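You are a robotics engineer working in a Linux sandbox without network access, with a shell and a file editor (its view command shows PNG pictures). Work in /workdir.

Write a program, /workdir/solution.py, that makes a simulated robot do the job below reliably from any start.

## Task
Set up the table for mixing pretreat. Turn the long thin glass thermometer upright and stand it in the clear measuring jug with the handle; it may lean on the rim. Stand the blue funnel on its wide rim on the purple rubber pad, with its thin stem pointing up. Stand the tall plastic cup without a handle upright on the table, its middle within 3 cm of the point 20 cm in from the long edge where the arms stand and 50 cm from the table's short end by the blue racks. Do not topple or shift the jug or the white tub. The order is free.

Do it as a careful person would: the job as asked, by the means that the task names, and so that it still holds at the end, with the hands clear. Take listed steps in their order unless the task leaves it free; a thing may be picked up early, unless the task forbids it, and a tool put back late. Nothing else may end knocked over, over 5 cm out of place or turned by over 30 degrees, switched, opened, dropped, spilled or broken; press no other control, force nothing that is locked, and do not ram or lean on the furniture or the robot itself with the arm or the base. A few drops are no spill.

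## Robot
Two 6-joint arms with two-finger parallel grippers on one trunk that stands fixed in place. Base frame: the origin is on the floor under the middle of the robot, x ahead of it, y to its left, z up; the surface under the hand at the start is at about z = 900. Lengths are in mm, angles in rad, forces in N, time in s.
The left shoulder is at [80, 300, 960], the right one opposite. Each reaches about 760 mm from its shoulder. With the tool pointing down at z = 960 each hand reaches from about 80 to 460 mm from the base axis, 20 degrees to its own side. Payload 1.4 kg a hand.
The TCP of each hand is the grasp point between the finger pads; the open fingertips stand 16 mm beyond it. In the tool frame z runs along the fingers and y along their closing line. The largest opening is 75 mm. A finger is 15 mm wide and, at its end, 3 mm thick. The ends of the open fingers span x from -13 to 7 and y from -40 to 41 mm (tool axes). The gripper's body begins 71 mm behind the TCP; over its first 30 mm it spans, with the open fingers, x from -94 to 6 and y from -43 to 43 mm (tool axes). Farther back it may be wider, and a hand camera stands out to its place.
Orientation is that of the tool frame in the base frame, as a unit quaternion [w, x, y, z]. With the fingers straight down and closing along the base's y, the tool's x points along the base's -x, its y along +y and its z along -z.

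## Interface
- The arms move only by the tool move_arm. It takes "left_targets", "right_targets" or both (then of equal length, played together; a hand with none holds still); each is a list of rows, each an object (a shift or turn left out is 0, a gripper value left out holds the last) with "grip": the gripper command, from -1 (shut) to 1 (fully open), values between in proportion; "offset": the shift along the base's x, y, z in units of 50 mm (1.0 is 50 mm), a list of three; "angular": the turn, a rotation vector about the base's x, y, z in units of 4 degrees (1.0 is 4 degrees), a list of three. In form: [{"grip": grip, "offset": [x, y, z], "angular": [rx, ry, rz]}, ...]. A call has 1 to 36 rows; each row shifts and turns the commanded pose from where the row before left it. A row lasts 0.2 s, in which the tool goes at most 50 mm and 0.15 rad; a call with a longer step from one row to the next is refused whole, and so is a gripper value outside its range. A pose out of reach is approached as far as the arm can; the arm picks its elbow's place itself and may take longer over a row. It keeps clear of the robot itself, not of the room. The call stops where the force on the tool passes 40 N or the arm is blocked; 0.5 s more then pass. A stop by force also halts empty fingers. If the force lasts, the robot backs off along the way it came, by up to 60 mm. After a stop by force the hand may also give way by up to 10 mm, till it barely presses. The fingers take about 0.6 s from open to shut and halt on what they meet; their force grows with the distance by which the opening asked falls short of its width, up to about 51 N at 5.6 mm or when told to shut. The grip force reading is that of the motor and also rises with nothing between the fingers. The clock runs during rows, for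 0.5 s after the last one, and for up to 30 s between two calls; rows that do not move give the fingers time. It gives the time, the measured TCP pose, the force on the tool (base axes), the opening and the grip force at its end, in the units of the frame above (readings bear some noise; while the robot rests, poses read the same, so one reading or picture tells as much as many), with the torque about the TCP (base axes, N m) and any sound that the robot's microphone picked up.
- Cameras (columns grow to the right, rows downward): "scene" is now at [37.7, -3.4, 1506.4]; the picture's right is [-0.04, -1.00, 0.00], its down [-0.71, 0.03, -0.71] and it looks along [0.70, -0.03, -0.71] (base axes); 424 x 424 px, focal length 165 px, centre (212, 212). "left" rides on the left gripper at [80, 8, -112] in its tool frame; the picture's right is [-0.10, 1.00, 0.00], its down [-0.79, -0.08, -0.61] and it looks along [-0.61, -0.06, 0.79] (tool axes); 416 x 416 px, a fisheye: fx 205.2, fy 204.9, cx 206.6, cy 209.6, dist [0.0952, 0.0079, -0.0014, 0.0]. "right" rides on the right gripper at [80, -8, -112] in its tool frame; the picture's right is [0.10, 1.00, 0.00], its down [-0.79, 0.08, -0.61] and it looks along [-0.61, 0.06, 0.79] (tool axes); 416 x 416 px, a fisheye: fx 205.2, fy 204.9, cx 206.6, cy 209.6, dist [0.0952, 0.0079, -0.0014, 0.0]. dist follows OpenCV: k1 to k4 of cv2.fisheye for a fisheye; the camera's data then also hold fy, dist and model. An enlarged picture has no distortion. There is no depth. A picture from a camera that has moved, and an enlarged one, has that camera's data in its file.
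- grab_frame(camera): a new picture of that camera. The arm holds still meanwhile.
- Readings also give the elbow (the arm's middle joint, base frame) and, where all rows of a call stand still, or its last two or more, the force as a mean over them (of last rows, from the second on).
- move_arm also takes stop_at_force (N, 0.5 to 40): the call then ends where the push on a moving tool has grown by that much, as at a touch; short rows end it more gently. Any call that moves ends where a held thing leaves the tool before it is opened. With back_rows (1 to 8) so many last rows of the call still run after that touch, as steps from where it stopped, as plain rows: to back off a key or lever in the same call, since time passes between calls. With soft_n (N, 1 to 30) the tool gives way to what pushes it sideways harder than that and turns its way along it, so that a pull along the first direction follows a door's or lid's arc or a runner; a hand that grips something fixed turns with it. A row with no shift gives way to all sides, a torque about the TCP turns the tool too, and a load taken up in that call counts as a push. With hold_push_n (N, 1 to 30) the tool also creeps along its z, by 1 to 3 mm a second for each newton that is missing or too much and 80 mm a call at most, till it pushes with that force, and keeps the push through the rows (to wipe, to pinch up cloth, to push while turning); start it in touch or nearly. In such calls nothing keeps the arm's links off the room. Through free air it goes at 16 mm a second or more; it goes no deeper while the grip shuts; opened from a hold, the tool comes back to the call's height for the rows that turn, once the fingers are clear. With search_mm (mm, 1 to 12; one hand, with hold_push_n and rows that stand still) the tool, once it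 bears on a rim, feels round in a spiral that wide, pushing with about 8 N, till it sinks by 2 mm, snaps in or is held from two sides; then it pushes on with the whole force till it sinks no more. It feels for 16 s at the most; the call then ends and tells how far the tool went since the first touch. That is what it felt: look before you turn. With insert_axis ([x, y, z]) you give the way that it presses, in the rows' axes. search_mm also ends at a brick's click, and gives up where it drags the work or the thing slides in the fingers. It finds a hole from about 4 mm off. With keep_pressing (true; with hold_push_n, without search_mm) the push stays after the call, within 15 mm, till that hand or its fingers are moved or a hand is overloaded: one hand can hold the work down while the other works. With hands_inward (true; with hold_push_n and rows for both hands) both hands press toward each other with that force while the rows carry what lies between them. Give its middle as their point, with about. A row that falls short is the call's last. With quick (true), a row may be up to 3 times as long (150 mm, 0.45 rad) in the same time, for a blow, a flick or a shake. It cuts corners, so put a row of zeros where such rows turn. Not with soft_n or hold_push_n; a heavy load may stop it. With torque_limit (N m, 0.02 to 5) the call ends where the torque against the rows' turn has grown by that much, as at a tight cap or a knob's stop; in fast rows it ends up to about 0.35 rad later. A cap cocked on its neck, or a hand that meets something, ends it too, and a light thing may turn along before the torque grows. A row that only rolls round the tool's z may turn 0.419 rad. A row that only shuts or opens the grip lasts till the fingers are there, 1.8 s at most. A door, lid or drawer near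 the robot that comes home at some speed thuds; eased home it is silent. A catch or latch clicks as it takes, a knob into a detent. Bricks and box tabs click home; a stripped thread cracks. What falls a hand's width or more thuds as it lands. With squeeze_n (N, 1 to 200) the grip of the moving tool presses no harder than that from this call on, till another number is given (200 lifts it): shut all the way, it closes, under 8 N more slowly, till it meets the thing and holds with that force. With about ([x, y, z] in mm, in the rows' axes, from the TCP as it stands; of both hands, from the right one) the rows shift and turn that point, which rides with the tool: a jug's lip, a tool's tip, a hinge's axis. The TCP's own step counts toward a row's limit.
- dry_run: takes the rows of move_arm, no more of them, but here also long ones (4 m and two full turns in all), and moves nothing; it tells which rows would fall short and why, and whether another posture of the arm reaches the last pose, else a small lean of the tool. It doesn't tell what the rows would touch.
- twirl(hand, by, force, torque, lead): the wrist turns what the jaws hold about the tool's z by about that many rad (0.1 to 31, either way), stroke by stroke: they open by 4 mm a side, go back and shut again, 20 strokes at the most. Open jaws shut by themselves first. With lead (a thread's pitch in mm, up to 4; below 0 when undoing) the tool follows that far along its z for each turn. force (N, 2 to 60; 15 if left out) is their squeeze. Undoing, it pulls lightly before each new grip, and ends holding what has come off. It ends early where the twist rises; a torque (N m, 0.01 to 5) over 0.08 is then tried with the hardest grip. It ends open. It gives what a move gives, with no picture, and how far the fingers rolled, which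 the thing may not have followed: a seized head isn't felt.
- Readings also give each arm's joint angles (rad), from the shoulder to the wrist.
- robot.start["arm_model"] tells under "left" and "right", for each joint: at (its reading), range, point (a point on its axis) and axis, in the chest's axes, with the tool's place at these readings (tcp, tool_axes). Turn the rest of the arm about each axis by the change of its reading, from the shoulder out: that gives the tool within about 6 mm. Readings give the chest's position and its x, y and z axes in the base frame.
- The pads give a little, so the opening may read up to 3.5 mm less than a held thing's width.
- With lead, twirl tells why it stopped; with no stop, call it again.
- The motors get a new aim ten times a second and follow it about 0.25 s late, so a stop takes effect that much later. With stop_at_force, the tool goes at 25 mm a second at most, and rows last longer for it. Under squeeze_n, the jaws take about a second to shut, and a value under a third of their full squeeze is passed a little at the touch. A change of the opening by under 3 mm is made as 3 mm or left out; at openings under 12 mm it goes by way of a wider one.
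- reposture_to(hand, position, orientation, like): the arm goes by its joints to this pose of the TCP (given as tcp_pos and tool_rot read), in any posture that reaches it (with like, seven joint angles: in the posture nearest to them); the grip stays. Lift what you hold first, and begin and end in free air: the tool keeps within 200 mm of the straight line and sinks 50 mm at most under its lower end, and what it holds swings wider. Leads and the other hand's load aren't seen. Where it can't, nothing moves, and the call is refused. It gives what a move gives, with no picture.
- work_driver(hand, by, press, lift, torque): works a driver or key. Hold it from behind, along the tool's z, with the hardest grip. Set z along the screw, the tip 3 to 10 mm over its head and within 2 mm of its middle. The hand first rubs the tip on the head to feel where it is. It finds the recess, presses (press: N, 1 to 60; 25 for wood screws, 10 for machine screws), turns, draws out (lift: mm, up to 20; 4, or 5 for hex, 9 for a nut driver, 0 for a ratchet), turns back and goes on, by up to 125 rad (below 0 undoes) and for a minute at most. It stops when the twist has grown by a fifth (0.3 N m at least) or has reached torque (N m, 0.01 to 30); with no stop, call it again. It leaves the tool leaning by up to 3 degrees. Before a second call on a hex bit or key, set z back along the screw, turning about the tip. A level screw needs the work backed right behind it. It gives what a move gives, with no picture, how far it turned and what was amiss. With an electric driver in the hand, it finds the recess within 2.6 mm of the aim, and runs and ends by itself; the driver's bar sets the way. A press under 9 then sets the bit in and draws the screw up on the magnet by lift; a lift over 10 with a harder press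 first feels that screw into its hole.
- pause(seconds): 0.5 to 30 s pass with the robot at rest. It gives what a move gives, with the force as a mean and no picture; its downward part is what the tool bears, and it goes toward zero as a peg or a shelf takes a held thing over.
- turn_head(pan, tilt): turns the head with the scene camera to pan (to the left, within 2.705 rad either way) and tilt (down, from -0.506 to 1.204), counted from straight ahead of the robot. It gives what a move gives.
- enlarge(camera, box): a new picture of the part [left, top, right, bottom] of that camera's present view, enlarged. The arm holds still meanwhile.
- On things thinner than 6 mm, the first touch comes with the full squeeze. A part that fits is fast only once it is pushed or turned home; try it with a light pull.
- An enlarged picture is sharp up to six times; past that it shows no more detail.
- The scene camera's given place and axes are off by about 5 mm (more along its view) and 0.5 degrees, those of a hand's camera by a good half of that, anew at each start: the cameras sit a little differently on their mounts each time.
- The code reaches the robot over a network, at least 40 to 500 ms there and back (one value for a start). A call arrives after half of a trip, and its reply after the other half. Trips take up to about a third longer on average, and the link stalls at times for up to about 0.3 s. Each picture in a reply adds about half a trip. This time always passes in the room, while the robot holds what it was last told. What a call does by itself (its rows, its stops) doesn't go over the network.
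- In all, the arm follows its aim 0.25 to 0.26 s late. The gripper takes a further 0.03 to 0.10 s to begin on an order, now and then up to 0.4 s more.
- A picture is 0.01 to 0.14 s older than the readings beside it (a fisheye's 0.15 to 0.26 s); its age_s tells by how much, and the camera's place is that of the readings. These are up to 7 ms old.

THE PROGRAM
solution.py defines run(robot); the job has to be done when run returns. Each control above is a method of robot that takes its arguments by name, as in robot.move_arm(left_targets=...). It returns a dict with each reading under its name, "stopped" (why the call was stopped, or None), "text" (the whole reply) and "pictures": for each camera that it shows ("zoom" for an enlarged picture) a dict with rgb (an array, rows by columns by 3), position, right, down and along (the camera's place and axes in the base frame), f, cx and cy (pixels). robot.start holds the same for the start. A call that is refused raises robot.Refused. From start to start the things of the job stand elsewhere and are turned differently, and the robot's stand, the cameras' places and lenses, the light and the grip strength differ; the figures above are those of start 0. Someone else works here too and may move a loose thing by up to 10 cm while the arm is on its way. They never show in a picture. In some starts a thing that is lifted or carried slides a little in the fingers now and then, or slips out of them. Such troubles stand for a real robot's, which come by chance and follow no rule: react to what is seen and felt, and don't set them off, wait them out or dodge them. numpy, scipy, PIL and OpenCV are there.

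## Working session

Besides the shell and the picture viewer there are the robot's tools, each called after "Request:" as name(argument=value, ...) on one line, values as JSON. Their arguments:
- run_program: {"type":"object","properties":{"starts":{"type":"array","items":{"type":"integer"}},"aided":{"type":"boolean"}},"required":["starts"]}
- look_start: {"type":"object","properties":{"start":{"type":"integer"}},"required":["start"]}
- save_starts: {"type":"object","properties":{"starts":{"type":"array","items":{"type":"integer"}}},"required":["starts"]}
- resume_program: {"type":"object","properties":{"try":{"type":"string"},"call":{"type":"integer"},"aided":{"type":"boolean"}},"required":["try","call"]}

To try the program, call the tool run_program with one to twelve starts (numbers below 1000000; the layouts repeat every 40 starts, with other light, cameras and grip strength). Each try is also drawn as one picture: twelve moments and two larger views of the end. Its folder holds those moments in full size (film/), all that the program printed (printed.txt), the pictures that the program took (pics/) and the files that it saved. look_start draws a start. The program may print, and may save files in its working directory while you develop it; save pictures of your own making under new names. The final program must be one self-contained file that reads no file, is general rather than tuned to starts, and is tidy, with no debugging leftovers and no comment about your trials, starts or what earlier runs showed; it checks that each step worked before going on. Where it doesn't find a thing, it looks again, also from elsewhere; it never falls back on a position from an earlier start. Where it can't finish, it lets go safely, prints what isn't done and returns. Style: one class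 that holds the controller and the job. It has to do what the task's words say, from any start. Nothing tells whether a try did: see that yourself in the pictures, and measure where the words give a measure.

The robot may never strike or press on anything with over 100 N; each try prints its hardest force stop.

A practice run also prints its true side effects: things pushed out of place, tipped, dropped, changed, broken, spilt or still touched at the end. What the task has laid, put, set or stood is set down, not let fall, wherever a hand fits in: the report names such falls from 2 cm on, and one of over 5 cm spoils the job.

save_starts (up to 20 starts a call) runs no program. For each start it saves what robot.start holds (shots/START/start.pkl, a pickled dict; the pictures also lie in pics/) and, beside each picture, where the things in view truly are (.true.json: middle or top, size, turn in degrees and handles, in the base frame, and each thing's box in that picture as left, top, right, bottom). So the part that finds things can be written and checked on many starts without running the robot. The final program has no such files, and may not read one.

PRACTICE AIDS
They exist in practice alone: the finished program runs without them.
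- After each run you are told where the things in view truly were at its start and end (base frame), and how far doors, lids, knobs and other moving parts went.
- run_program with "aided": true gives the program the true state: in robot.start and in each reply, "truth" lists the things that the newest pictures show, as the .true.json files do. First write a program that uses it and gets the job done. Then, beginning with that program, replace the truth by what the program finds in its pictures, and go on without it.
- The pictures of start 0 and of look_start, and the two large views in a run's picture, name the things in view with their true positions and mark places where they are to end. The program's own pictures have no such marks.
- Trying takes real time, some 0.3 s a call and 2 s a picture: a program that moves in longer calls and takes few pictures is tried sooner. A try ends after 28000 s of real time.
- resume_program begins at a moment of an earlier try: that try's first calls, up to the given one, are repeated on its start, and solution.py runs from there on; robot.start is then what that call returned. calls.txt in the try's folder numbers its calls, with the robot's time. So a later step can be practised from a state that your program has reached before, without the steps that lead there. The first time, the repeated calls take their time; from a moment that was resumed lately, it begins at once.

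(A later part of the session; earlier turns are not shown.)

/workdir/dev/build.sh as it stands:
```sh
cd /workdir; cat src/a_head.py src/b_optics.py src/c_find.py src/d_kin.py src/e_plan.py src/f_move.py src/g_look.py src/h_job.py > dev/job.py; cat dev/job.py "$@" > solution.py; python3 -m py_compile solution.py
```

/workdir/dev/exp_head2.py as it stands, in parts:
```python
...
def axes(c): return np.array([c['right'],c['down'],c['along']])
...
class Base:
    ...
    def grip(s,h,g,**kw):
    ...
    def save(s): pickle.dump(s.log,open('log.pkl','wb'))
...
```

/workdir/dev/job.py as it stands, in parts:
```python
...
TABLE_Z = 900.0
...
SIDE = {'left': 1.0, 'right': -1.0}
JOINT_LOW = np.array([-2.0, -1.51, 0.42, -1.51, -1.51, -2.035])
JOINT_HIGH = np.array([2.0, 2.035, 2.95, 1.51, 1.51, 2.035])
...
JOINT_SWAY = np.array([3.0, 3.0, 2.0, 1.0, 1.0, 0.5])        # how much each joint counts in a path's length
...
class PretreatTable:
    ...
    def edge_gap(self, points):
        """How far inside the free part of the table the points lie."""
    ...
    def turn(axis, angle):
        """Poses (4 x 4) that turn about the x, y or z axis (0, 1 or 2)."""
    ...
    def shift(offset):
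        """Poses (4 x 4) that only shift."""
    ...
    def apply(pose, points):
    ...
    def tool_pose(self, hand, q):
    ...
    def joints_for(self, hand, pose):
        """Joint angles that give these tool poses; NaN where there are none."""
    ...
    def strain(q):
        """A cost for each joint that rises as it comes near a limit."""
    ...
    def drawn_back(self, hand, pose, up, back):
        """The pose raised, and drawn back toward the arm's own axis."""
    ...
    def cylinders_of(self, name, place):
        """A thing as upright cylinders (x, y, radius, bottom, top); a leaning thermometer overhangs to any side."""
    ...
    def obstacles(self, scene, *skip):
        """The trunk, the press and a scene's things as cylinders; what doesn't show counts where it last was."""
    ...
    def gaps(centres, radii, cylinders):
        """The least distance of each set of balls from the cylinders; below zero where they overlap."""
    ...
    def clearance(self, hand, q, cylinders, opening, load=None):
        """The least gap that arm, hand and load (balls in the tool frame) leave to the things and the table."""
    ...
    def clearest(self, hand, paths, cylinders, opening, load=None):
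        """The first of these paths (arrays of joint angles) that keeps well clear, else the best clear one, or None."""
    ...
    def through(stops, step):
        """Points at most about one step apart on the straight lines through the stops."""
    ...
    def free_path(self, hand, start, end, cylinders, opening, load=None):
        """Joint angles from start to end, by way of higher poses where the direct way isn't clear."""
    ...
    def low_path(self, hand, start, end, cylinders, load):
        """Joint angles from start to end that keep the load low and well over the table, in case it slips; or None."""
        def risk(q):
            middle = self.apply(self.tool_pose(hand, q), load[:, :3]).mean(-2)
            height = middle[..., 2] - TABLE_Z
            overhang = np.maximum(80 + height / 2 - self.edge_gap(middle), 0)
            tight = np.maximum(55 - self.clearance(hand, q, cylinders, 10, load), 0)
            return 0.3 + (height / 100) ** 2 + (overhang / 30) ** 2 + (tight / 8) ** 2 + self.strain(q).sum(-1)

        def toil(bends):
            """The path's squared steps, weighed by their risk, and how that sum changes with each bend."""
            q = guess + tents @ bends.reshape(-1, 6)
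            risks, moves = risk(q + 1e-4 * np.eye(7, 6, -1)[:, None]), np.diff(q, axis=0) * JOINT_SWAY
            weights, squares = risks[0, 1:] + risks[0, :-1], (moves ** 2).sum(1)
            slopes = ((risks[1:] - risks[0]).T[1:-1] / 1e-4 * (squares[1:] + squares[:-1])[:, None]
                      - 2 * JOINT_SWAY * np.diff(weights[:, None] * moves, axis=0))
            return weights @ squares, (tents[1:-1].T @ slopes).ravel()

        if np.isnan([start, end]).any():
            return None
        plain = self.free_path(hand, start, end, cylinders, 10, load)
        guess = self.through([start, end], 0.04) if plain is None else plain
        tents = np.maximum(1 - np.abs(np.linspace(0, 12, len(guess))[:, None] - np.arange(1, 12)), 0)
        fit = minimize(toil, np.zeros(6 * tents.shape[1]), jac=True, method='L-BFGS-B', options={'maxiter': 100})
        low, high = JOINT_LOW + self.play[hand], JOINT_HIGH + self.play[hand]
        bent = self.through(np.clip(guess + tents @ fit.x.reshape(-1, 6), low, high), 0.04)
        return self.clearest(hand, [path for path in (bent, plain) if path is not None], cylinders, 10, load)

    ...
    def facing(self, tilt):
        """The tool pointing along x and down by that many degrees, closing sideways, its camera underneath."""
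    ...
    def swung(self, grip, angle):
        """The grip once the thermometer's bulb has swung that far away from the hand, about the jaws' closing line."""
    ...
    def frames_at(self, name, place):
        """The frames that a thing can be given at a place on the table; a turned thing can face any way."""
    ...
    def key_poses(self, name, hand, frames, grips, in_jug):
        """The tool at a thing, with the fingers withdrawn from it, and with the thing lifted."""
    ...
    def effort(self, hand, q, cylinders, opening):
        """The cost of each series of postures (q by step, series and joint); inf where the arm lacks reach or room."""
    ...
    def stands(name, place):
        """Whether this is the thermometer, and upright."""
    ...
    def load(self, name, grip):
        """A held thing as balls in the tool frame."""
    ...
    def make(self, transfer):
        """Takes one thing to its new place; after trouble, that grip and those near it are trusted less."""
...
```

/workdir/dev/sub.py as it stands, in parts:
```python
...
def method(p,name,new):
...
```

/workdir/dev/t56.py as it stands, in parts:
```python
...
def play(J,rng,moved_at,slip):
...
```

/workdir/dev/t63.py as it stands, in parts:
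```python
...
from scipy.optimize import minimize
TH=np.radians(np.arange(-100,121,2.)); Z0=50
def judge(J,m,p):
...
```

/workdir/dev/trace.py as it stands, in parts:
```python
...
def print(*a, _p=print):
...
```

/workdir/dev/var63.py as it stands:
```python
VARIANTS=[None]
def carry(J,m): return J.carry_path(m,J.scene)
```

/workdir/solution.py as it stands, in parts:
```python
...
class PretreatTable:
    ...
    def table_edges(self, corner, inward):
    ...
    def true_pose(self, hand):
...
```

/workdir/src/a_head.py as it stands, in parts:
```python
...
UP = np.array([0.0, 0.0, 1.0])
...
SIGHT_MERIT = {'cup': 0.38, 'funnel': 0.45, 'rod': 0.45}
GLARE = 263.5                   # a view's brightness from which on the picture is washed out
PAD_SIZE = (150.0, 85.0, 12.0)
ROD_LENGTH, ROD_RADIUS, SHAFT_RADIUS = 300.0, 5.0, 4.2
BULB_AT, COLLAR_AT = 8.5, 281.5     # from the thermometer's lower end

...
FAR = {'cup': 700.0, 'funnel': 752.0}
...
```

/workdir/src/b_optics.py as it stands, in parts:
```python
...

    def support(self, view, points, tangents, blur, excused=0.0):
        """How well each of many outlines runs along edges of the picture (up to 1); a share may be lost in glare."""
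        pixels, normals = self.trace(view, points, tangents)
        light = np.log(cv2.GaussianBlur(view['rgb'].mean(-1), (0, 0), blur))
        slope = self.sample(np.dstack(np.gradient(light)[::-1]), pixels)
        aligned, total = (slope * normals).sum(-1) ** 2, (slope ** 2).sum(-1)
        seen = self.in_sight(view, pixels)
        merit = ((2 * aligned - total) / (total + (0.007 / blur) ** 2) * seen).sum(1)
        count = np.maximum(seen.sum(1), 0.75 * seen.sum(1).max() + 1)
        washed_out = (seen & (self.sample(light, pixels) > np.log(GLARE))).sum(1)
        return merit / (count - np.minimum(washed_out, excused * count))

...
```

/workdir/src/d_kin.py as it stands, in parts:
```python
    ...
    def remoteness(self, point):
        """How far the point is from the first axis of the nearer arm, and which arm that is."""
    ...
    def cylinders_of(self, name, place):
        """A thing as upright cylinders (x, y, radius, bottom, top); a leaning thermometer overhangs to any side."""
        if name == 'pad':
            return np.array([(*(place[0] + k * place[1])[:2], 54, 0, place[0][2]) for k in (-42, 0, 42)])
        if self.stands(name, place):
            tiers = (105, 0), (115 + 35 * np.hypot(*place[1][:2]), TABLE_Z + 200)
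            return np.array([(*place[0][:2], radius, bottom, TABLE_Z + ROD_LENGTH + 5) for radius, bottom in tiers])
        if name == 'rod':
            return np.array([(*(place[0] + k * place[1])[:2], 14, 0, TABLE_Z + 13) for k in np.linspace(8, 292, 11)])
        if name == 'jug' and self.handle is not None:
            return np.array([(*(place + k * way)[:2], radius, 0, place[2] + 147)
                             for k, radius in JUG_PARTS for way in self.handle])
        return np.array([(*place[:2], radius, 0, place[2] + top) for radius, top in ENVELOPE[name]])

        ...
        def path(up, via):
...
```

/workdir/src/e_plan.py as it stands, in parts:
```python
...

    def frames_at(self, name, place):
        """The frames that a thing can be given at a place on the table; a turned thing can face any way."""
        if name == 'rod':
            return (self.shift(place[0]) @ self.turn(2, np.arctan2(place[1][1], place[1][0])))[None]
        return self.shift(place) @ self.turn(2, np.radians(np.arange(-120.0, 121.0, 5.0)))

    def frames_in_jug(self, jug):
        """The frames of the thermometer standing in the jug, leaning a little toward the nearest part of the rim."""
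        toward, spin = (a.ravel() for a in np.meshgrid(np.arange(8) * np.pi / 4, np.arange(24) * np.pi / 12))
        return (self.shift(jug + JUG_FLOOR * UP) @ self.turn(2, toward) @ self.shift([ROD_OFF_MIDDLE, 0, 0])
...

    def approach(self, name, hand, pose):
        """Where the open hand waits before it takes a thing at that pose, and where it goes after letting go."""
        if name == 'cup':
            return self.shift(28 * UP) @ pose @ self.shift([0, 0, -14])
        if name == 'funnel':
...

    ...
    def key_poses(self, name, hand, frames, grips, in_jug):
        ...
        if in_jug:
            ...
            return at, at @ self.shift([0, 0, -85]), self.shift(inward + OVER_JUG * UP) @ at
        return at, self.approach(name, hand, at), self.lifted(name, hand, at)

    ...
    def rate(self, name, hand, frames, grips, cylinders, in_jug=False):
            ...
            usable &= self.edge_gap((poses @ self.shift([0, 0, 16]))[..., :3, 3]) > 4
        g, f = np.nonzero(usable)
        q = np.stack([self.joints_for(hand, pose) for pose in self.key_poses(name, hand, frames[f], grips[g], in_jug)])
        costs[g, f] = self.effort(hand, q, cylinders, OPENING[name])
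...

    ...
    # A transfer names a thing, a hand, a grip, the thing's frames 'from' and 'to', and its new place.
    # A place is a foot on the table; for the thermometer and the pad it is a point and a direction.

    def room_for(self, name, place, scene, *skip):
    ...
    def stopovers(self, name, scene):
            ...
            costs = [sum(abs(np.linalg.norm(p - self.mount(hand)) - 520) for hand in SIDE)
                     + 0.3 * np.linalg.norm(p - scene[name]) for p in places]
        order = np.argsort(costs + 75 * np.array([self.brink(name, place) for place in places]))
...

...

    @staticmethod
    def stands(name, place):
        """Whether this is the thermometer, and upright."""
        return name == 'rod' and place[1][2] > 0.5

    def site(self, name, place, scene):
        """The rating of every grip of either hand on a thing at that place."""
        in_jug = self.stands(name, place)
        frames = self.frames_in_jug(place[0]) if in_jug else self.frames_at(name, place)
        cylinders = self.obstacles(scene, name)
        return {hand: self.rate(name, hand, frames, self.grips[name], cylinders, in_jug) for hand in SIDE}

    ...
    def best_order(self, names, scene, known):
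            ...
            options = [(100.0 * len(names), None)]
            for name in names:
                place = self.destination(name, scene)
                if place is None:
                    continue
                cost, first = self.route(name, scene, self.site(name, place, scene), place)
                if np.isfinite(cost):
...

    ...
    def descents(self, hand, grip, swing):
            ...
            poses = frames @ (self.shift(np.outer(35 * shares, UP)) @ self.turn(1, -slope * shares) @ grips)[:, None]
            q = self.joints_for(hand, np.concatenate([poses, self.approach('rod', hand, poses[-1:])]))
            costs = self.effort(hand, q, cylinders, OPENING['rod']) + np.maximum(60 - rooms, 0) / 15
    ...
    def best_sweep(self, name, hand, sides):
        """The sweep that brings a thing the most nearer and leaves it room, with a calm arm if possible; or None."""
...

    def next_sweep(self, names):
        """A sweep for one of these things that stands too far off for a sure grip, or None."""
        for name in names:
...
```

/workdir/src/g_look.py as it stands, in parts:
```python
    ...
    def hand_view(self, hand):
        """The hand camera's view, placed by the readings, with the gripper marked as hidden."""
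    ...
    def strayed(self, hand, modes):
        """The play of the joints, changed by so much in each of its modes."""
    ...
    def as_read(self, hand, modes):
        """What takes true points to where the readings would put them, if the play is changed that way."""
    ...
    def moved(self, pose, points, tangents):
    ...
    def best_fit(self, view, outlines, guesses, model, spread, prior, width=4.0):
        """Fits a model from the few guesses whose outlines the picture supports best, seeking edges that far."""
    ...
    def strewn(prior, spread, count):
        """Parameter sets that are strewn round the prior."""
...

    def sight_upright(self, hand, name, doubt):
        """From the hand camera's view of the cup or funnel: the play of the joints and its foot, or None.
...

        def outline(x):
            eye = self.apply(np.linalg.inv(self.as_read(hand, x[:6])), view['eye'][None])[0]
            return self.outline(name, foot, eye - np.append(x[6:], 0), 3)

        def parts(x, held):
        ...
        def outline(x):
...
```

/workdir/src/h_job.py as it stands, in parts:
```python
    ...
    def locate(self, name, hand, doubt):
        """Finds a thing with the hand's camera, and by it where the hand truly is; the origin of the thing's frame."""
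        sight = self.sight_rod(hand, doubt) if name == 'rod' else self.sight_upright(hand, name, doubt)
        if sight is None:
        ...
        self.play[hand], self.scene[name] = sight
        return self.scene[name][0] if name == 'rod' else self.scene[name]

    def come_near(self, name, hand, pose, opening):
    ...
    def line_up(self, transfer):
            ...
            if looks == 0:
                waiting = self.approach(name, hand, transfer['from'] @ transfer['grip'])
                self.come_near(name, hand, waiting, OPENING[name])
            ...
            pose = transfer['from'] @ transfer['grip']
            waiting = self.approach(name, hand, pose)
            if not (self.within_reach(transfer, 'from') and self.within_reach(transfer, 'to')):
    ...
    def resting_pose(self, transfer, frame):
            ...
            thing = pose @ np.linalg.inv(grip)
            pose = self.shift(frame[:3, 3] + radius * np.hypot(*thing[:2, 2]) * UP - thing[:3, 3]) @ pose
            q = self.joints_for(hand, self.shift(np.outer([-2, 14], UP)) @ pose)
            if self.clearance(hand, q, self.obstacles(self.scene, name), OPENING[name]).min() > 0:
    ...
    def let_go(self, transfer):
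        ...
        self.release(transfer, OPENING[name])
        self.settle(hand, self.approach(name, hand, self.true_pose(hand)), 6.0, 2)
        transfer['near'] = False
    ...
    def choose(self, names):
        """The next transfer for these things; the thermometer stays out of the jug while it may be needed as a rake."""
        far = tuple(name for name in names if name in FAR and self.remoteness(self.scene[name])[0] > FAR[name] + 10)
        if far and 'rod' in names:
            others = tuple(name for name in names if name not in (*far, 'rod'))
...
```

```bash
cd /workdir; export OMP_NUM_THREADS=1; sed -n 1,25p dev/t13.py | cut -c1-220; sed -i 's/^TH=np.radians/PretreatTable.steps=staticmethod(M.PretreatTable.steps)\nTH=np.radians/' dev/t63.py; time python3 dev/t63.py
```

```text
import sys,glob,pickle,time,json,collections,numpy as np
np.set_printoptions(precision=1,suppress=True,linewidth=200)
exec(''.join(open('src/'+f).read() for f in ('a_head.py','b_optics.py','c_find.py','d_kin.py','e_plan.py')))
PretreatTable.is_done=lambda s,n:(np.linalg.norm(s.scene[n]-s.on_table(200,500))<21 if n=='cup' else s.pad_gap(s.scene['pad'],s.scene[n])<-24)
PretreatTable.view_round=lambda *a:None; PretreatTable.find_handle=lambda s,*a:s.true_handle
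def make(s):
    T={}
    for c in ('scene','left','right'):
        for t in json.load(open(f'shots/{s}/pics/000_{c}.true.json'))['things']: T.setdefault(t['name'],t)
    J=PretreatTable.__new__(PretreatTable); J.play={h:np.zeros(6) for h in SIDE}; J.inward=np.array([1.,0,0]); J.last_seen={}; J.laid={n:[] for n in TASKS}; J.handle=None; J.sweep_limit=dict.fromkeys(FAR,FINGER_REACH)
    far=T.get('white table far end'); J.corner=(np.array(far.get('top',far.get('centre')))+[-380,520,0]) if far else np.array([300,500,900.])
    way=lambda n:J.heading(np.radians(T[n]['yaw']))
    def c(n,back=0,z=900): p=np.array(T[n]['centre'])-back*way(n); p[2]=z; return p
    J.scene={'cup':c('plastic cup'),'funnel':c('funnel',10),'jug':c('measuring jug',15),'tub':c('white ink tub'),'pad':(c('rubber pad',0,912),way('rubber pad')),'rod':(c('lab thermometer',150,905),way('lab thermometer'))
    J.true_handle=J.heading(np.radians(T['measuring jug']['yaw']+np.array([-5,5])))
    J.grips={};J.grip_costs={}
    for n in ('cup','funnel','rod'):
        J.grips[n],J.grip_costs[n]=map(np.array,zip(*getattr(J,n+'_grips')()))
    J.mistrust={(n,h):np.zeros(len(J.grips[n])) for n in J.grips for h in SIDE}
    return J
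def sim(s):
    J=make(s); names=('cup','funnel','rod'); t0=time.time(); o=[]
    for k in range(7):
        if not names: break
        while w:=J.next_sweep([n for n in names if n in FAR]):
hit1s hitAll rows meanH over over2 mingap reserve secs
jug 80
   None [  1.58   2.12  19.99 189.02   0.64   3.83  38.53   0.19   0.71] none 0 any 18 mingap 1 maxrows 28
stop 53
   None [ 0.    0.    6.98 41.38  0.    0.34 46.55  0.28  0.36] none 0 any 0 mingap 3 maxrows 18
real	0m41.405s
user	1m19.723s
sys	0m1.171s
```

```bash
cd /workdir; export OMP_NUM_THREADS=1; cat > dev/var63.py <<'EOF'
VARIANTS=[None,(20,20),(20,12),(35,15),(10,8)]
def low_path(self, hand, start, end, cylinders, load, fan=None):
    def risk(q):
        tool = self.tool_pose(hand, q)
        middle = self.apply(tool, load[:, :3]).mean(-2)
        height = middle[..., 2] - TABLE_Z
        overhang = np.maximum(80 + height / 2 - self.edge_gap(middle), 0)
        tight = np.maximum(55 - self.clearance(hand, q, cylinders, 10, load), 0)
        r = 0.3 + (height / 100) ** 2 + (overhang / 30) ** 2 + (tight / 8) ** 2 + self.strain(q).sum(-1)
        if self.V:
            r = r + (np.maximum(self.V[0] - self.gaps(self.apply(tool, fan[:, :3]), fan[:, 3], light), 0) / self.V[1]) ** 2
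        return r
    light = np.vstack([self.cylinders_of(n, self.scene[n]) for n in ('cup', 'funnel', 'tub')])
    def toil(bends):
        q = guess + tents @ bends.reshape(-1, 6)
        risks, moves = risk(q + 1e-4 * np.eye(7, 6, -1)[:, None]), np.diff(q, axis=0) * JOINT_SWAY
        weights, squares = risks[0, 1:] + risks[0, :-1], (moves ** 2).sum(1)
        slopes = ((risks[1:] - risks[0]).T[1:-1] / 1e-4 * (squares[1:] + squares[:-1])[:, None]
                  - 2 * JOINT_SWAY * np.diff(weights[:, None] * moves, axis=0))
        return weights @ squares, (tents[1:-1].T @ slopes).ravel()
    plain = self.free_path(hand, start, end, cylinders, 10, load)
    guess = self.through([start, end], 0.04) if plain is None else plain
    tents = np.maximum(1 - np.abs(np.linspace(0, 12, len(guess))[:, None] - np.arange(1, 12)), 0)
    fit = minimize(toil, np.zeros(6 * tents.shape[1]), jac=True, method='L-BFGS-B', options={'maxiter': 100})
    low, high = JOINT_LOW + self.play[hand], JOINT_HIGH + self.play[hand]
    bent = self.through(np.clip(guess + tents @ fit.x.reshape(-1, 6), low, high), 0.04)
    return self.clearest(hand, [path for path in (bent, plain) if path is not None], cylinders, 10, load)
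def carry(J,m):
    h,g=m['hand'],m['grip']
    a=J.key_poses('rod',h,m['from'],g,False)[2]; b=J.key_poses('rod',h,m['to'],g,J.stands('rod',m['place']))[2]
    fan=np.vstack([J.load('rod',J.swung(g,s))[:9:2] for s in np.radians(np.arange(12,85,12))])
    return low_path(J,h,J.joints_for(h,a),J.joints_for(h,b),J.obstacles(J.scene,'rod'),J.load('rod',g),fan)
EOF
time python3 dev/t63.py
```

```text
hit1s hitAll rows meanH over over2 mingap reserve secs
jug 80
   None [  1.58   2.12  19.99 189.02   0.64   3.83  38.53   0.19   0.81] none 0 any 18 mingap 1 maxrows 28
   (20, 20) [  1.07   1.67  20.09 190.65   0.68   3.82  38.77   0.19   1.13] none 0 any 15 mingap 16 maxrows 29
   (20, 12) [  0.91   1.33  20.16 194.62   1.11   4.08  38.54   0.19   1.12] none 0 any 15 mingap 2 maxrows 31
   (35, 15) [  0.77   1.29  20.12 195.54   1.25   4.27  38.28   0.19   1.12] none 0 any 14 mingap 1 maxrows 30
   (10, 8) [  0.91   1.38  20.14 193.13   0.85   3.88  38.25   0.19   1.16] none 0 any 15 mingap 1 maxrows 30
stop 53
   None [ 0.    0.    6.98 41.38  0.    0.34 46.55  0.28  0.41] none 0 any 0 mingap 3 maxrows 18
   (20, 20) [ 0.    0.    6.98 41.33  0.    0.33 46.54  0.28  0.59] none 0 any 0 mingap 4 maxrows 18
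   (20, 12) [ 0.    0.    6.98 41.34  0.    0.33 46.51  0.28  0.57] none 0 any 0 mingap 4 maxrows 18
   (35, 15) [ 0.    0.    6.95 41.26  0.    0.34 46.52  0.28  0.59] none 0 any 0 mingap 4 maxrows 18
   (10, 8) [ 0.    0.    6.99 41.35  0.    0.32 46.36  0.28  0.58] none 0 any 0 mingap 4 maxrows 18
real	5m2.585s
user	9m48.210s
sys	0m3.641s
```

```bash
cd /workdir; for s in 6054 6059; do cat runs/069_start$s/printed.txt; awk '{printf "%s:%s:%s ",$1,$2,substr($4,1,4)}' runs/069_start$s/calls.txt; echo; ls runs/069_start$s/pics/*.png | xargs -n1 basename | tr '\n' ' ' | sed 's/.png//g'; echo; done
```

```text
Moving the rod: the thermometer does not come over the middle of the jug
Moving the rod: the right hand does not see the rod where it was
The table is set.
1:1.4:move 2:7.3:move 3:8.1:repo 4:9.5:move 5:14.8:move 6:15.6:repo 7:16.8:turn 8:16.9:grab 9:17.2:enla 10:17.4:enla 11:17.6:enla 12:21.5:move 13:21.6:grab 14:26.2:move 15:27.0:repo 16:30.8:move 17:30.9:grab 18:35.4:move 19:36.2:repo 20:36.3:enla 21:36.5:enla 22:36.6:enla 23:46.4:move 24:52.0:move 25:52.1:grab 26:54.5:move 27:55.4:move 28:55.5:grab 29:57.4:move 30:58.2:move 31:62.1:move 32:64.1:move 33:65.1:move 34:65.2:grab 35:69.0:move 36:69.1:grab 37:71.1:move 38:72.0:move 39:74.0:move 40:75.6:move 41:77.6:move 42:78.6:move 43:79.8:move 44:81.7:move 45:88.3:move 46:89.1:repo 47:89.2:enla 48:89.4:enla 49:89.6:enla 50:93.5:move 51:98.8:move 52:98.9:grab 53:101.2:move 54:102.0:move 55:103.0:move 56:103.2:grab 57:105.3:move 58:106.1:move 59:107.0:move 60:107.9:move 61:110.7:move 62:112.3:move 63:113.1:move 64:113.2:grab 65:122.2:move 66:124.2:move 67:124.3:grab 68:126.3:move 69:127.9:move 70:128.9:move 71:129.7:move 72:131.4:move 73:133.0:move 74:139.2:move 75:140.1:repo 76:140.2:enla 77:140.3:enla 78:140.5:enla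 79:144.6:move 80:149.2:move 81:149.3:grab 82:151.0:move 83:151.1:grab 84:152.8:move 85:154.4:move 86:155.8:move 87:157.4:move 88:157.5:grab 89:161.2:move 90:163.5:move 91:172.1:move 92:174.1:move 93:174.2:enla 94:174.4:enla 95:176.1:move 96:176.9:move 97:177.7:move 98:177.8:enla 99:178.7:move 100:179.5:move 101:180.3:move 102:180.5:enla 103:181.4:move 104:181.5:enla 105:182.4:move 106:183.2:move 107:183.3:enla 108:184.2:move 109:192.0:move 110:194.4:move 111:196.6:move 112:198.2:move 113:199.5:move 114:200.5:move 115:201.7:move 116:203.3:move 117:208.6:move 118:209.4:repo 119:209.6:enla 120:209.7:enla 121:209.9:enla 122:213.6:move 123:218.3:move 124:218.4:grab 125:219.9:move 126:220.0:grab 127:221.6:move 128:222.5:move 129:224.3:move 130:225.7:move 131:227.1:move 132:227.2:grab 133:228.5:move 134:229.5:move 135:231.1:move 136:235.8:move 137:236.7:repo 138:236.8:enla 139:237.0:enla 140:237.1:enla 141:240.2:move 142:247.7:move 143:247.8:grab 144:249.2:move 145:249.3:grab 146:251.0:move 147:252.8:move 148:254.2:move 149:254.3:grab 150:258.0:move 151:259.6:move 152:268.1:move 153:270.5:move 154:270.6:enla 155:270.8:enla 156:275.1:move 157:276.9:move 158:278.1:move 159:279.4:move 160:280.2:move 161:280.3:enla 162:281.4:move 163:282.8:move 164:283.8:move 165:284.6:move 166:285.8:move 167:287.1:move 168:288.5:move 169:290.7:move 170:293.5:move 171:294.4:repo 172:294.5:enla 173:294.6:enla 174:294.8:enla 175:296.2:enla 
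000_left 000_right 000_scene 010_scene 011_zoom 012_zoom 013_zoom 015_left 020_right 024_zoom 025_zoom 026_zoom 031_right 034_right 042_right 044_right 059_zoom 060_zoom 061_zoom 066_left 070_left 080_left 084_left 095_zoom 096_zoom 097_zoom 101_right 103_right 109_right 115_zoom 116_zoom 120_zoom 124_zoom 127_zoom 130_zoom 144_zoom 145_zoom 146_zoom 150_right 152_right 158_right 165_zoom 166_zoom 167_zoom 171_right 173_right 177_right 183_zoom 184_zoom 190_zoom 202_zoom 203_zoom 204_zoom 205_zoom 
Drawing the cup nearer: the left hand does not see the cup where it was
Moving the rod: there is no free place for it
The table is set.
1:1.4:move 2:2.8:move 3:9.1:move 4:10.1:repo 5:11.6:move 6:12.9:move 7:19.7:move 8:20.6:repo 9:21.8:turn 10:22.1:grab 11:22.4:enla 12:22.7:enla 13:23.1:enla 14:27.2:move 15:27.4:grab 16:32.1:move 17:33.0:repo 18:37.0:move 19:37.2:grab 20:41.9:move 21:42.9:repo 22:43.1:enla 23:43.4:enla 24:43.8:enla 25:46.7:move 26:52.9:move 27:53.1:grab 28:57.0:move 29:57.2:grab 30:65.5:move 31:67.3:move 32:68.2:repo 33:68.4:enla 34:68.8:enla 35:69.1:enla 36:72.0:move 37:77.8:move 38:78.0:grab 39:79.6:move 40:79.8:grab 41:81.6:move 42:83.4:move 43:84.9:move 44:85.1:grab 45:89.4:move 46:91.4:move 47:92.3:move 48:101.2:move 49:103.1:move 50:103.3:enla 51:103.7:enla 52:105.1:move 53:108.5:move 54:111.0:move 55:116.9:move 56:119.1:move 57:127.3:move 58:130.6:move 59:132.1:move 60:133.9:move 61:135.4:move 62:137.5:move 63:138.7:move 64:140.0:move 65:141.9:move 66:147.7:move 67:148.6:repo 68:148.8:enla 69:149.2:enla 70:149.5:enla 71:152.8:enla 72:165.8:move 73:172.0:move 74:172.2:grab 75:174.1:move 76:175.2:move 77:175.4:grab 78:177.8:move 79:178.7:move 80:179.7:move 81:179.9:grab 82:182.0:move 83:183.0:move 84:186.1:move 85:188.0:move 86:189.0:move 87:189.2:grab 88:194.7:move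 89:194.9:grab 90:197.3:move 91:198.5:move 92:200.6:move 93:202.2:move 94:203.3:move 95:204.6:move 96:206.4:move 97:211.8:move 98:212.8:repo 99:213.0:enla 100:213.3:enla 101:213.6:enla 102:225.3:move 103:231.9:move 104:232.1:grab 105:234.8:move 106:235.0:grab 107:237.1:move 108:238.0:move 109:239.1:move 110:240.1:move 111:241.2:move 112:245.7:move 113:247.7:move 114:248.8:move 115:249.0:grab 116:253.0:move 117:253.2:grab 118:255.2:move 119:256.5:move 120:257.6:move 121:258.6:move 122:260.3:move 123:262.1:move 124:263.0:move 125:271.1:move 126:272.1:repo 127:272.3:enla 128:272.6:enla 129:273.0:enla 130:279.3:move 131:285.3:move 132:285.5:grab 133:288.1:move 134:288.3:grab 135:290.6:move 136:291.5:move 137:292.7:move 138:297.0:move 139:298.9:move 140:300.1:move 141:301.2:move 142:301.4:grab 143:305.8:move 144:306.0:grab 145:308.2:move 146:309.9:move 147:311.2:move 148:313.0:move 149:314.1:move 150:315.4:move 151:317.4:move 152:322.3:move 153:323.3:repo 154:323.5:enla 155:323.8:enla 156:324.2:enla 157:328.4:move 158:334.6:move 159:334.8:grab 160:337.3:move 161:338.2:move 162:338.5:grab 163:340.5:move 164:341.5:move 165:344.6:move 166:346.5:move 167:347.5:move 168:347.7:grab 169:351.6:move 170:351.8:grab 171:354.2:move 172:355.7:move 173:357.1:move 174:358.0:move 175:359.3:move 176:361.2:move 177:362.1:move 178:368.5:move 179:369.4:repo 180:369.6:enla 181:370.0:enla 182:370.3:enla 183:373.7:move 184:381.7:move 185:383.2:move 186:383.4:grab 187:385.6:move 188:386.6:move 189:386.8:grab 190:388.6:move 191:390.4:move 192:392.1:move 193:392.3:grab 194:396.5:move 195:398.5:move 196:399.4:move 197:400.6:move 198:409.1:move 199:411.8:move 200:412.0:enla 201:412.4:enla 202:416.9:move 203:419.0:move 204:420.3:move 205:421.6:move 206:423.6:move 207:424.7:move 208:424.9:enla 209:426.4:move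 210:427.8:move 211:428.7:move 212:430.1:move 213:431.0:move 214:432.3:move 215:433.7:move 216:435.2:move 217:437.5:move 218:442.4:move 219:443.4:repo 220:443.6:enla 221:443.9:enla 222:444.3:enla 223:445.6:enla 
000_left 000_right 000_scene 012_scene 013_zoom 014_zoom 015_zoom 018_left 023_right 027_zoom 028_zoom 029_zoom 033_left 035_left 040_zoom 041_zoom 042_zoom 047_left 049_left 054_left 062_zoom 063_zoom 085_zoom 086_zoom 087_zoom 088_zoom 092_left 096_left 100_left 107_left 109_left 121_zoom 122_zoom 123_zoom 127_right 129_right 139_right 142_right 153_zoom 154_zoom 155_zoom 158_left 161_left 170_left 172_left 183_zoom 184_zoom 185_zoom 189_right 192_right 198_right 200_right 211_zoom 212_zoom 213_zoom 218_right 221_right 225_right 233_zoom 234_zoom 242_zoom 255_zoom 256_zoom 257_zoom 258_zoom 
```

```bash
cd /workdir; python3 -c "
from PIL import Image
d='runs/069_start6054/pics/'
names=['116_zoom','120_zoom','124_zoom','130_zoom','144_zoom','150_right','152_right','158_right']
W=Image.new('RGB',(424*4,424*2))
for i,n in enumerate(names):
    W.paste(Image.open(d+n+'.png').convert('RGB'),((i%4)*424,(i//4)*424))
W.save('dev/v6054.png')
"
```

```text
(no output)
```

View /workdir/dev/v6054.png

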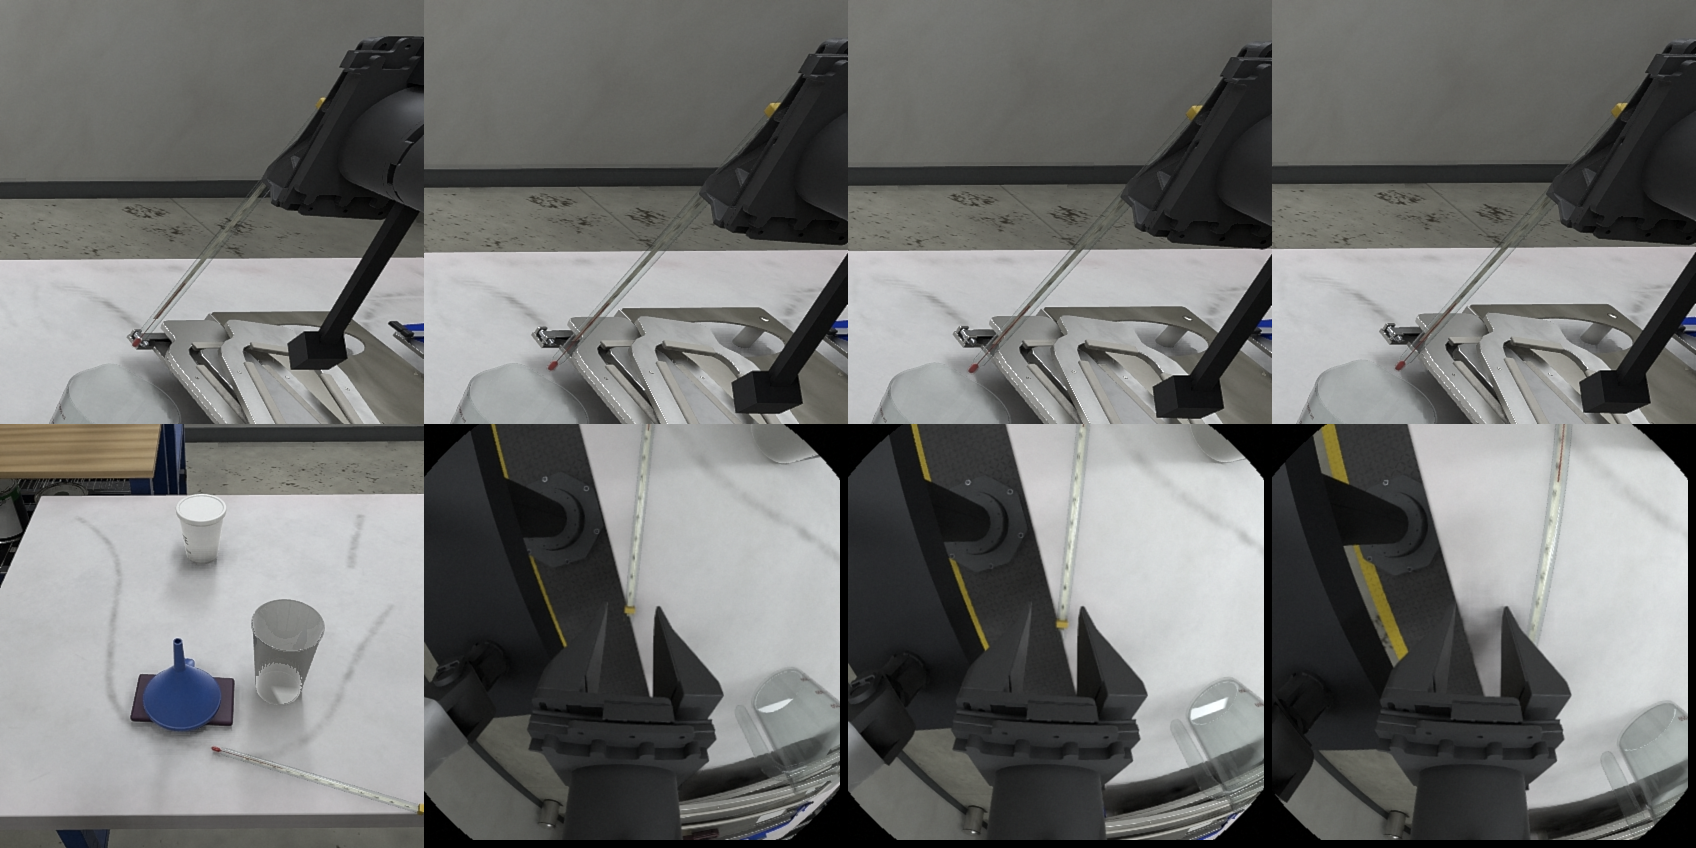

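```bash
cd /workdir; export OMP_NUM_THREADS=1; cat > dev/t64.py <<'EOF'
exec(open('dev/t42.py').read().split("def one")[0])
import itertools
J=make(10)
def grips():
    for side, tilt, flip in itertools.product((1,), (15, 22, 32, 45, 60, 75, 90), (0,1)):
        slope = np.tan(np.radians(min(tilt,89))); depth = min(17.0, 30 * slope)
        corner = [(depth / slope - min(depth * slope, 13)) / 2*(tilt<80), 0, -depth]
        for side in (1,-1):
            wall = J.shift([0, side * 47.3, 140]) @ J.turn(0, -side * np.radians(5))
            yield wall @ J.shift(corner) @ J.facing(tilt) @ J.turn(2,np.pi*flip) @ J.shift([-6.5*(1-2*flip), 0, -16]), tilt, flip
G=list(grips()); GG=np.array([g[0] for g in G]); cyl=np.array([(0,0,70,0,1600.)])
def lying(mid,yaw):
    return J.shift([*mid,900+41.8])@J.turn(2,yaw)@J.turn(1,np.pi/2-0.098)@J.shift([0,0,-70])@J.turn(2,np.radians(np.arange(0,360,10.)))
def feas(h,F):
    at=F[None]@GG[:,None]; ap=(F@J.shift([0,0,28]))[None]@GG[:,None]@J.shift([0,0,-14])
    q=np.stack([J.joints_for(h,p) for p in (at,ap,J.drawn_back(h,at[0,0],0,0)*0+J.shift([-12,0,30])@at)])
    return J.effort(h,q.reshape(3,-1,6),cyl,28).reshape(len(GG),-1).min(1)
up={h:np.min([feas(h,J.frames_at('cup',np.array([x,SIDE[h]*y,900.]))) for x in (480,540,600) for y in (100,200,300)],0) for h in SIDE}
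print([(g[1],g[2],round(u,1)) for g,u in zip(G,up['right'])][::2])
for mid in ((450,-50),(520,-50),(600,-50),(660,-50),(730,-177),(650,-250),(720,0)):
    print(mid,' '.join('%4.0f'%min(99,min((feas(h,lying(mid,np.radians(y)))+up[h]).min() for h in SIDE)) for y in range(-180,180,20)))
EOF
python3 dev/t64.py; grep -l "cup" runs/*start5022/printed.txt; ls -d runs/*5022
```

```text
[(15, 0, np.float64(0.0)), (15, 1, np.float64(1.9)), (22, 0, np.float64(0.0)), (22, 1, np.float64(1.6)), (32, 0, np.float64(0.0)), (32, 1, np.float64(1.2)), (45, 0, np.float64(0.0)), (45, 1, np.float64(0.9)), (60, 0, np.float64(0.0)), (60, 1, np.float64(0.6)), (75, 0, np.float64(inf)), (75, 1, np.float64(4.5)), (90, 0, np.float64(inf)), (90, 1, np.float64(inf))]
(450, -50)    0    0    0    0    0    0    0    0    1   99    1    0    0    0    0    0    0    0
(520, -50)    0    0    0    0    0    0    0    1    3   99    2    1    0    0    0    0    0    0
(600, -50)    0    0    0    0    0    0    0    1    8   99    4    1    0    0    0    0    0    0
(660, -50)    0    0    0    0    0    0    1    3   99   99   99    3    0    0    0    0    0    0
(730, -177)    0    0    0    0    0    0    3   99   99   99   99   99   99    3    0    0    0    0
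(650, -250)    0    0    0    0    0    0    1    8   99   99   99   99    4    0    0    0    0    0
(720, 0)    0    0    0    0    0    0    2   99   99   99   99   99    2    0    0    0    0    0
runs/054_start5022/printed.txt
runs/054_start5022
runs/055_start5022
runs/057_start5022
```

```bash
cd /workdir; diff -r src src_bak_067 && echo "src == 067"; cat > /tmp/ed1.py <<'EOF'
import sys; sys.path.insert(0,'dev'); from sub import *
sub('src/a_head.py',"PAD_SIZE = (150.0, 85.0, 12.0)\n","PAD_SIZE = (150.0, 85.0, 12.0)\nCUP_TAPER = np.radians(5.6)     # by which the axis of a cup on its side rises toward the mouth\n")
# room
sub('src/d_kin.py',"""        if name == 'jug' and self.handle is not None:
""","""        if self.lies(name, place):
            return np.array([(*(place[0] + k * place[1] + side * np.cross(place[1], UP))[:2], 28, 0, TABLE_Z + 100)
                             for k in (15, 50, 85, 120) for side in (-24, 24)])
        if name == 'jug' and self.handle is not None:
""")
method('src/e_plan.py','frames_at','''    def frames_at(self, name, place):
        """The frames that a thing can be given at a place on the table; a turned thing can face any way."""
        if not isinstance(place, tuple):
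            return self.shift(place) @ self.turn(2, np.radians(np.arange(-120.0, 121.0, 5.0)))
        frame = self.shift(place[0]) @ self.turn(2, np.arctan2(place[1][1], place[1][0]))
        if name == 'rod':
            return frame[None]
        return frame @ self.turn(1, np.pi / 2 - CUP_TAPER) @ self.turn(2, np.radians(np.arange(0.0, 360.0, 7.5)))
''')
method('src/e_plan.py','approach','''    def approach(self, name, hand, pose, grip):
        """Where the open hand waits before it takes a thing at that pose, and where it goes after letting go."""
        if name == 'cup':
            return pose @ self.shift(28 * grip[..., 2, :3] - 14 * UP)
        if name == 'funnel':
            return self.shift(6 * UP) @ pose @ self.shift([0, 0, -42])
        return self.drawn_back(hand, pose, 40, 10)
''')
sub('src/e_plan.py',"self.approach(name, hand, at), self.lifted","self.approach(name, hand, at, grips), self.lifted")
sub('src/e_plan.py',"self.approach('rod', hand, poses[-1:])]","self.approach('rod', hand, poses[-1:], grip)]")
sub('src/h_job.py',"self.approach(name, hand, transfer['from'] @ transfer['grip'])","self.approach(name, hand, transfer['from'] @ transfer['grip'], transfer['grip'])")
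sub('src/h_job.py',"waiting = self.approach(name, hand, pose)","waiting = self.approach(name, hand, pose, transfer['grip'])")
sub('src/h_job.py',"self.approach(name, hand, self.true_pose(hand))","self.approach(name, hand, self.true_pose(hand), transfer['grip'])")
sub('src/e_plan.py',"""        g, f = np.nonzero(usable)
""","""        if name == 'cup':                       # no finger fits under one that lies
            usable &= poses[..., 2, 3] > TABLE_Z + 40
        g, f = np.nonzero(usable)
""")
sub('src/e_plan.py',"    # A place is a foot on the table; for the thermometer and the pad it is a point and a direction.\n",
"    # A place is a foot on the table; for the thermometer, the pad and a cup on its side it is a point and a direction.\n")
sub('src/e_plan.py',"np.linalg.norm(p - scene[name]) for p in places]","np.linalg.norm(p - self.origin(scene[name])) for p in places]")
sub('src/e_plan.py','''    def site(self, name, place, scene):
''','''    @staticmethod
    def lies(name, place):
        """Whether this is the cup, and on its side."""
        return name == 'cup' and isinstance(place, tuple)

    @staticmethod
    def origin(place):
        return place[0] if isinstance(place, tuple) else place

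    def site(self, name, place, scene):
''')
sub('src/e_plan.py',"""        if name == 'rod':
            return self.low_path(hand, self.joints_for(hand, start)""","""        if name == 'rod' or self.lies(name, scene[name]):
            return self.low_path(hand, self.joints_for(hand, start)""")
# looking
method('src/g_look.py','sight_upright','''    def sight_turned(self, hand, name, doubt):
        """From the hand camera's view of the cup or funnel: the play of the joints and its place, or None.

        Where the hand missed it before and the scene camera still shows it, a fainter outline will do.
        """
        view, place = self.hand_view(hand), self.scene[name]
        frame, foot = self.frames_at(name, place)[0], self.origin(place)
        edges = [(points[::2], tangents[::2]) for points, tangents in self.table_edges(self.corner, self.inward)[1:]]

        def placed(x):
            return self.as_read(hand, x[..., :6]) @ self.shift(x[..., 6:] @ np.eye(2, 3)) @ frame

        def parts(x, held):
            thing = self.moved(placed(x), *self.outline_in(name, placed(held), view))
            return [thing] + [self.moved(self.as_read(hand, x[..., :6]), *edge) for edge in edges]

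        prior, spread = np.zeros(8), np.append([doubt] * 6, [5 * doubt + 1.5] * 2)
        guesses = self.strewn(prior, spread, int(5000 * doubt))
        outlines = [np.concatenate(column, 1) for column in zip(*parts(guesses, prior))]
        x, merits = self.best_fit(view, outlines, guesses, lambda x, held: [(view, *part) for part in parts(x, held)],
                                  spread, prior, 3 + 5 * doubt)
        faint = any(np.linalg.norm(foot - missed) < 15 for missed in self.missed[name])
        if merits[0] > SIGHT_MERIT[name] * (0.8 if faint else 1.0):
            foot = foot + np.append(x[6:], 0)
            return self.strayed(hand, x[:6]), (foot, place[1]) if self.lies(name, place) else foot
        self.missed[name].append(foot)
        return None
''')
sub('src/g_look.py','''        def outline(x):
            return self.outline(name, np.zeros(3), self.apply(np.linalg.inv(frame(x)), view['eye'][None])[0], 3)

''','''        def outline(x):
            return self.outline_in(name, frame(x), view)

''')
sub('src/b_optics.py','''    def support(self, view''','''    def outline_in(self, name, frame, view):
        """The outline that a turned thing in that frame shows to a camera, in the thing's own axes."""
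        return self.outline(name, np.zeros(3), self.apply(np.linalg.inv(frame), view['eye'][None])[0], 3)

    def support(self, view''')
sub('src/h_job.py',"self.sight_upright(hand, name, doubt)","self.sight_turned(hand, name, doubt)")
sub('src/h_job.py',"        return self.scene[name][0] if name == 'rod' else self.scene[name]\n","        return self.origin(self.scene[name])\n")
sub('src/h_job.py',"""            pose = self.shift(frame[:3, 3] + radius * np.hypot(*thing[:2, 2]) * UP - thing[:3, 3]) @ pose
""","""            askew = np.linalg.norm(np.cross(thing[:3, 2], frame[:3, 2]))
            pose = self.shift(frame[:3, 3] + radius * askew * UP - thing[:3, 3]) @ pose
""")
sub('src/g_look.py',"""        if place is None:
            return False
        if name == 'cup':""","""        if place is None or self.lies(name, place):
            return False
        if name == 'cup':""")
sub('src/e_plan.py','''        for name in names:
            distance, hand = self.remoteness(self.scene[name])
            sweep = self.best_sweep(name, hand, (1, -1)) if FAR[name] < distance < self.sweep_limit[name] else None
''','''        for name in self.far_ones(names, 0):
            distance, hand = self.remoteness(self.scene[name])
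            sweep = self.best_sweep(name, hand, (1, -1)) if distance < self.sweep_limit[name] else None
''')
sub('src/e_plan.py','''    def next_sweep(self, names):
''','''    def far_ones(self, names, margin):
        """Those of these things that stand too far off for a sure grip, by more than the margin."""
        return tuple(name for name in names if name in FAR and not self.lies(name, self.scene[name])
                     and self.remoteness(self.scene[name])[0] > FAR[name] + margin)

    def next_sweep(self, names):
''')
sub('src/e_plan.py','"""A sweep for one of these things that stands too far off for a sure grip, or None."""','"""A sweep for one of these things that stands too far off, or None."""')
sub('src/h_job.py',"        far = tuple(name for name in names if name in FAR and self.remoteness(self.scene[name])[0] > FAR[name] + 10)\n","        far = self.far_ones(names, 10)\n")
EOF
python3 /tmp/ed1.py; sed -i 's/sight_upright/sight_turned/g' dev/trace.py; sh dev/build.sh; cp clean_067.py solution.py; ls runs/054_start5022/pics/*.json | wc -l; cat runs/054_start5022/printed.txt | sort | uniq -c; cat runs/069_start6050/pics/137_zoom.json; grep -l stitch dev/t*.py | tail -3
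```

```text
src == 067
143
      1 Moving the cup: the left arm stopped: stopped in row 7 (left hand): the held thing left the tool; the commanded pose is now the measured one
      1 Moving the funnel: the right arm stopped: stopped in row 7 (right hand): the held thing left the tool; the commanded pose is now the measured one
      1 Not done: the cup does not stand on its spot
{"position": [38.4, 0.1, 1502.8], "right": [0.0012, -1.0, 0.0], "down": [-0.7234, -0.0009, -0.6904], "along": [0.6904, 0.0009, -0.7234], "f": 489.0, "cx": 213.4, "cy": 213.4, "age_s": 0.113}dev/t45.py
dev/traced_048.py
dev/traced_next.py
```

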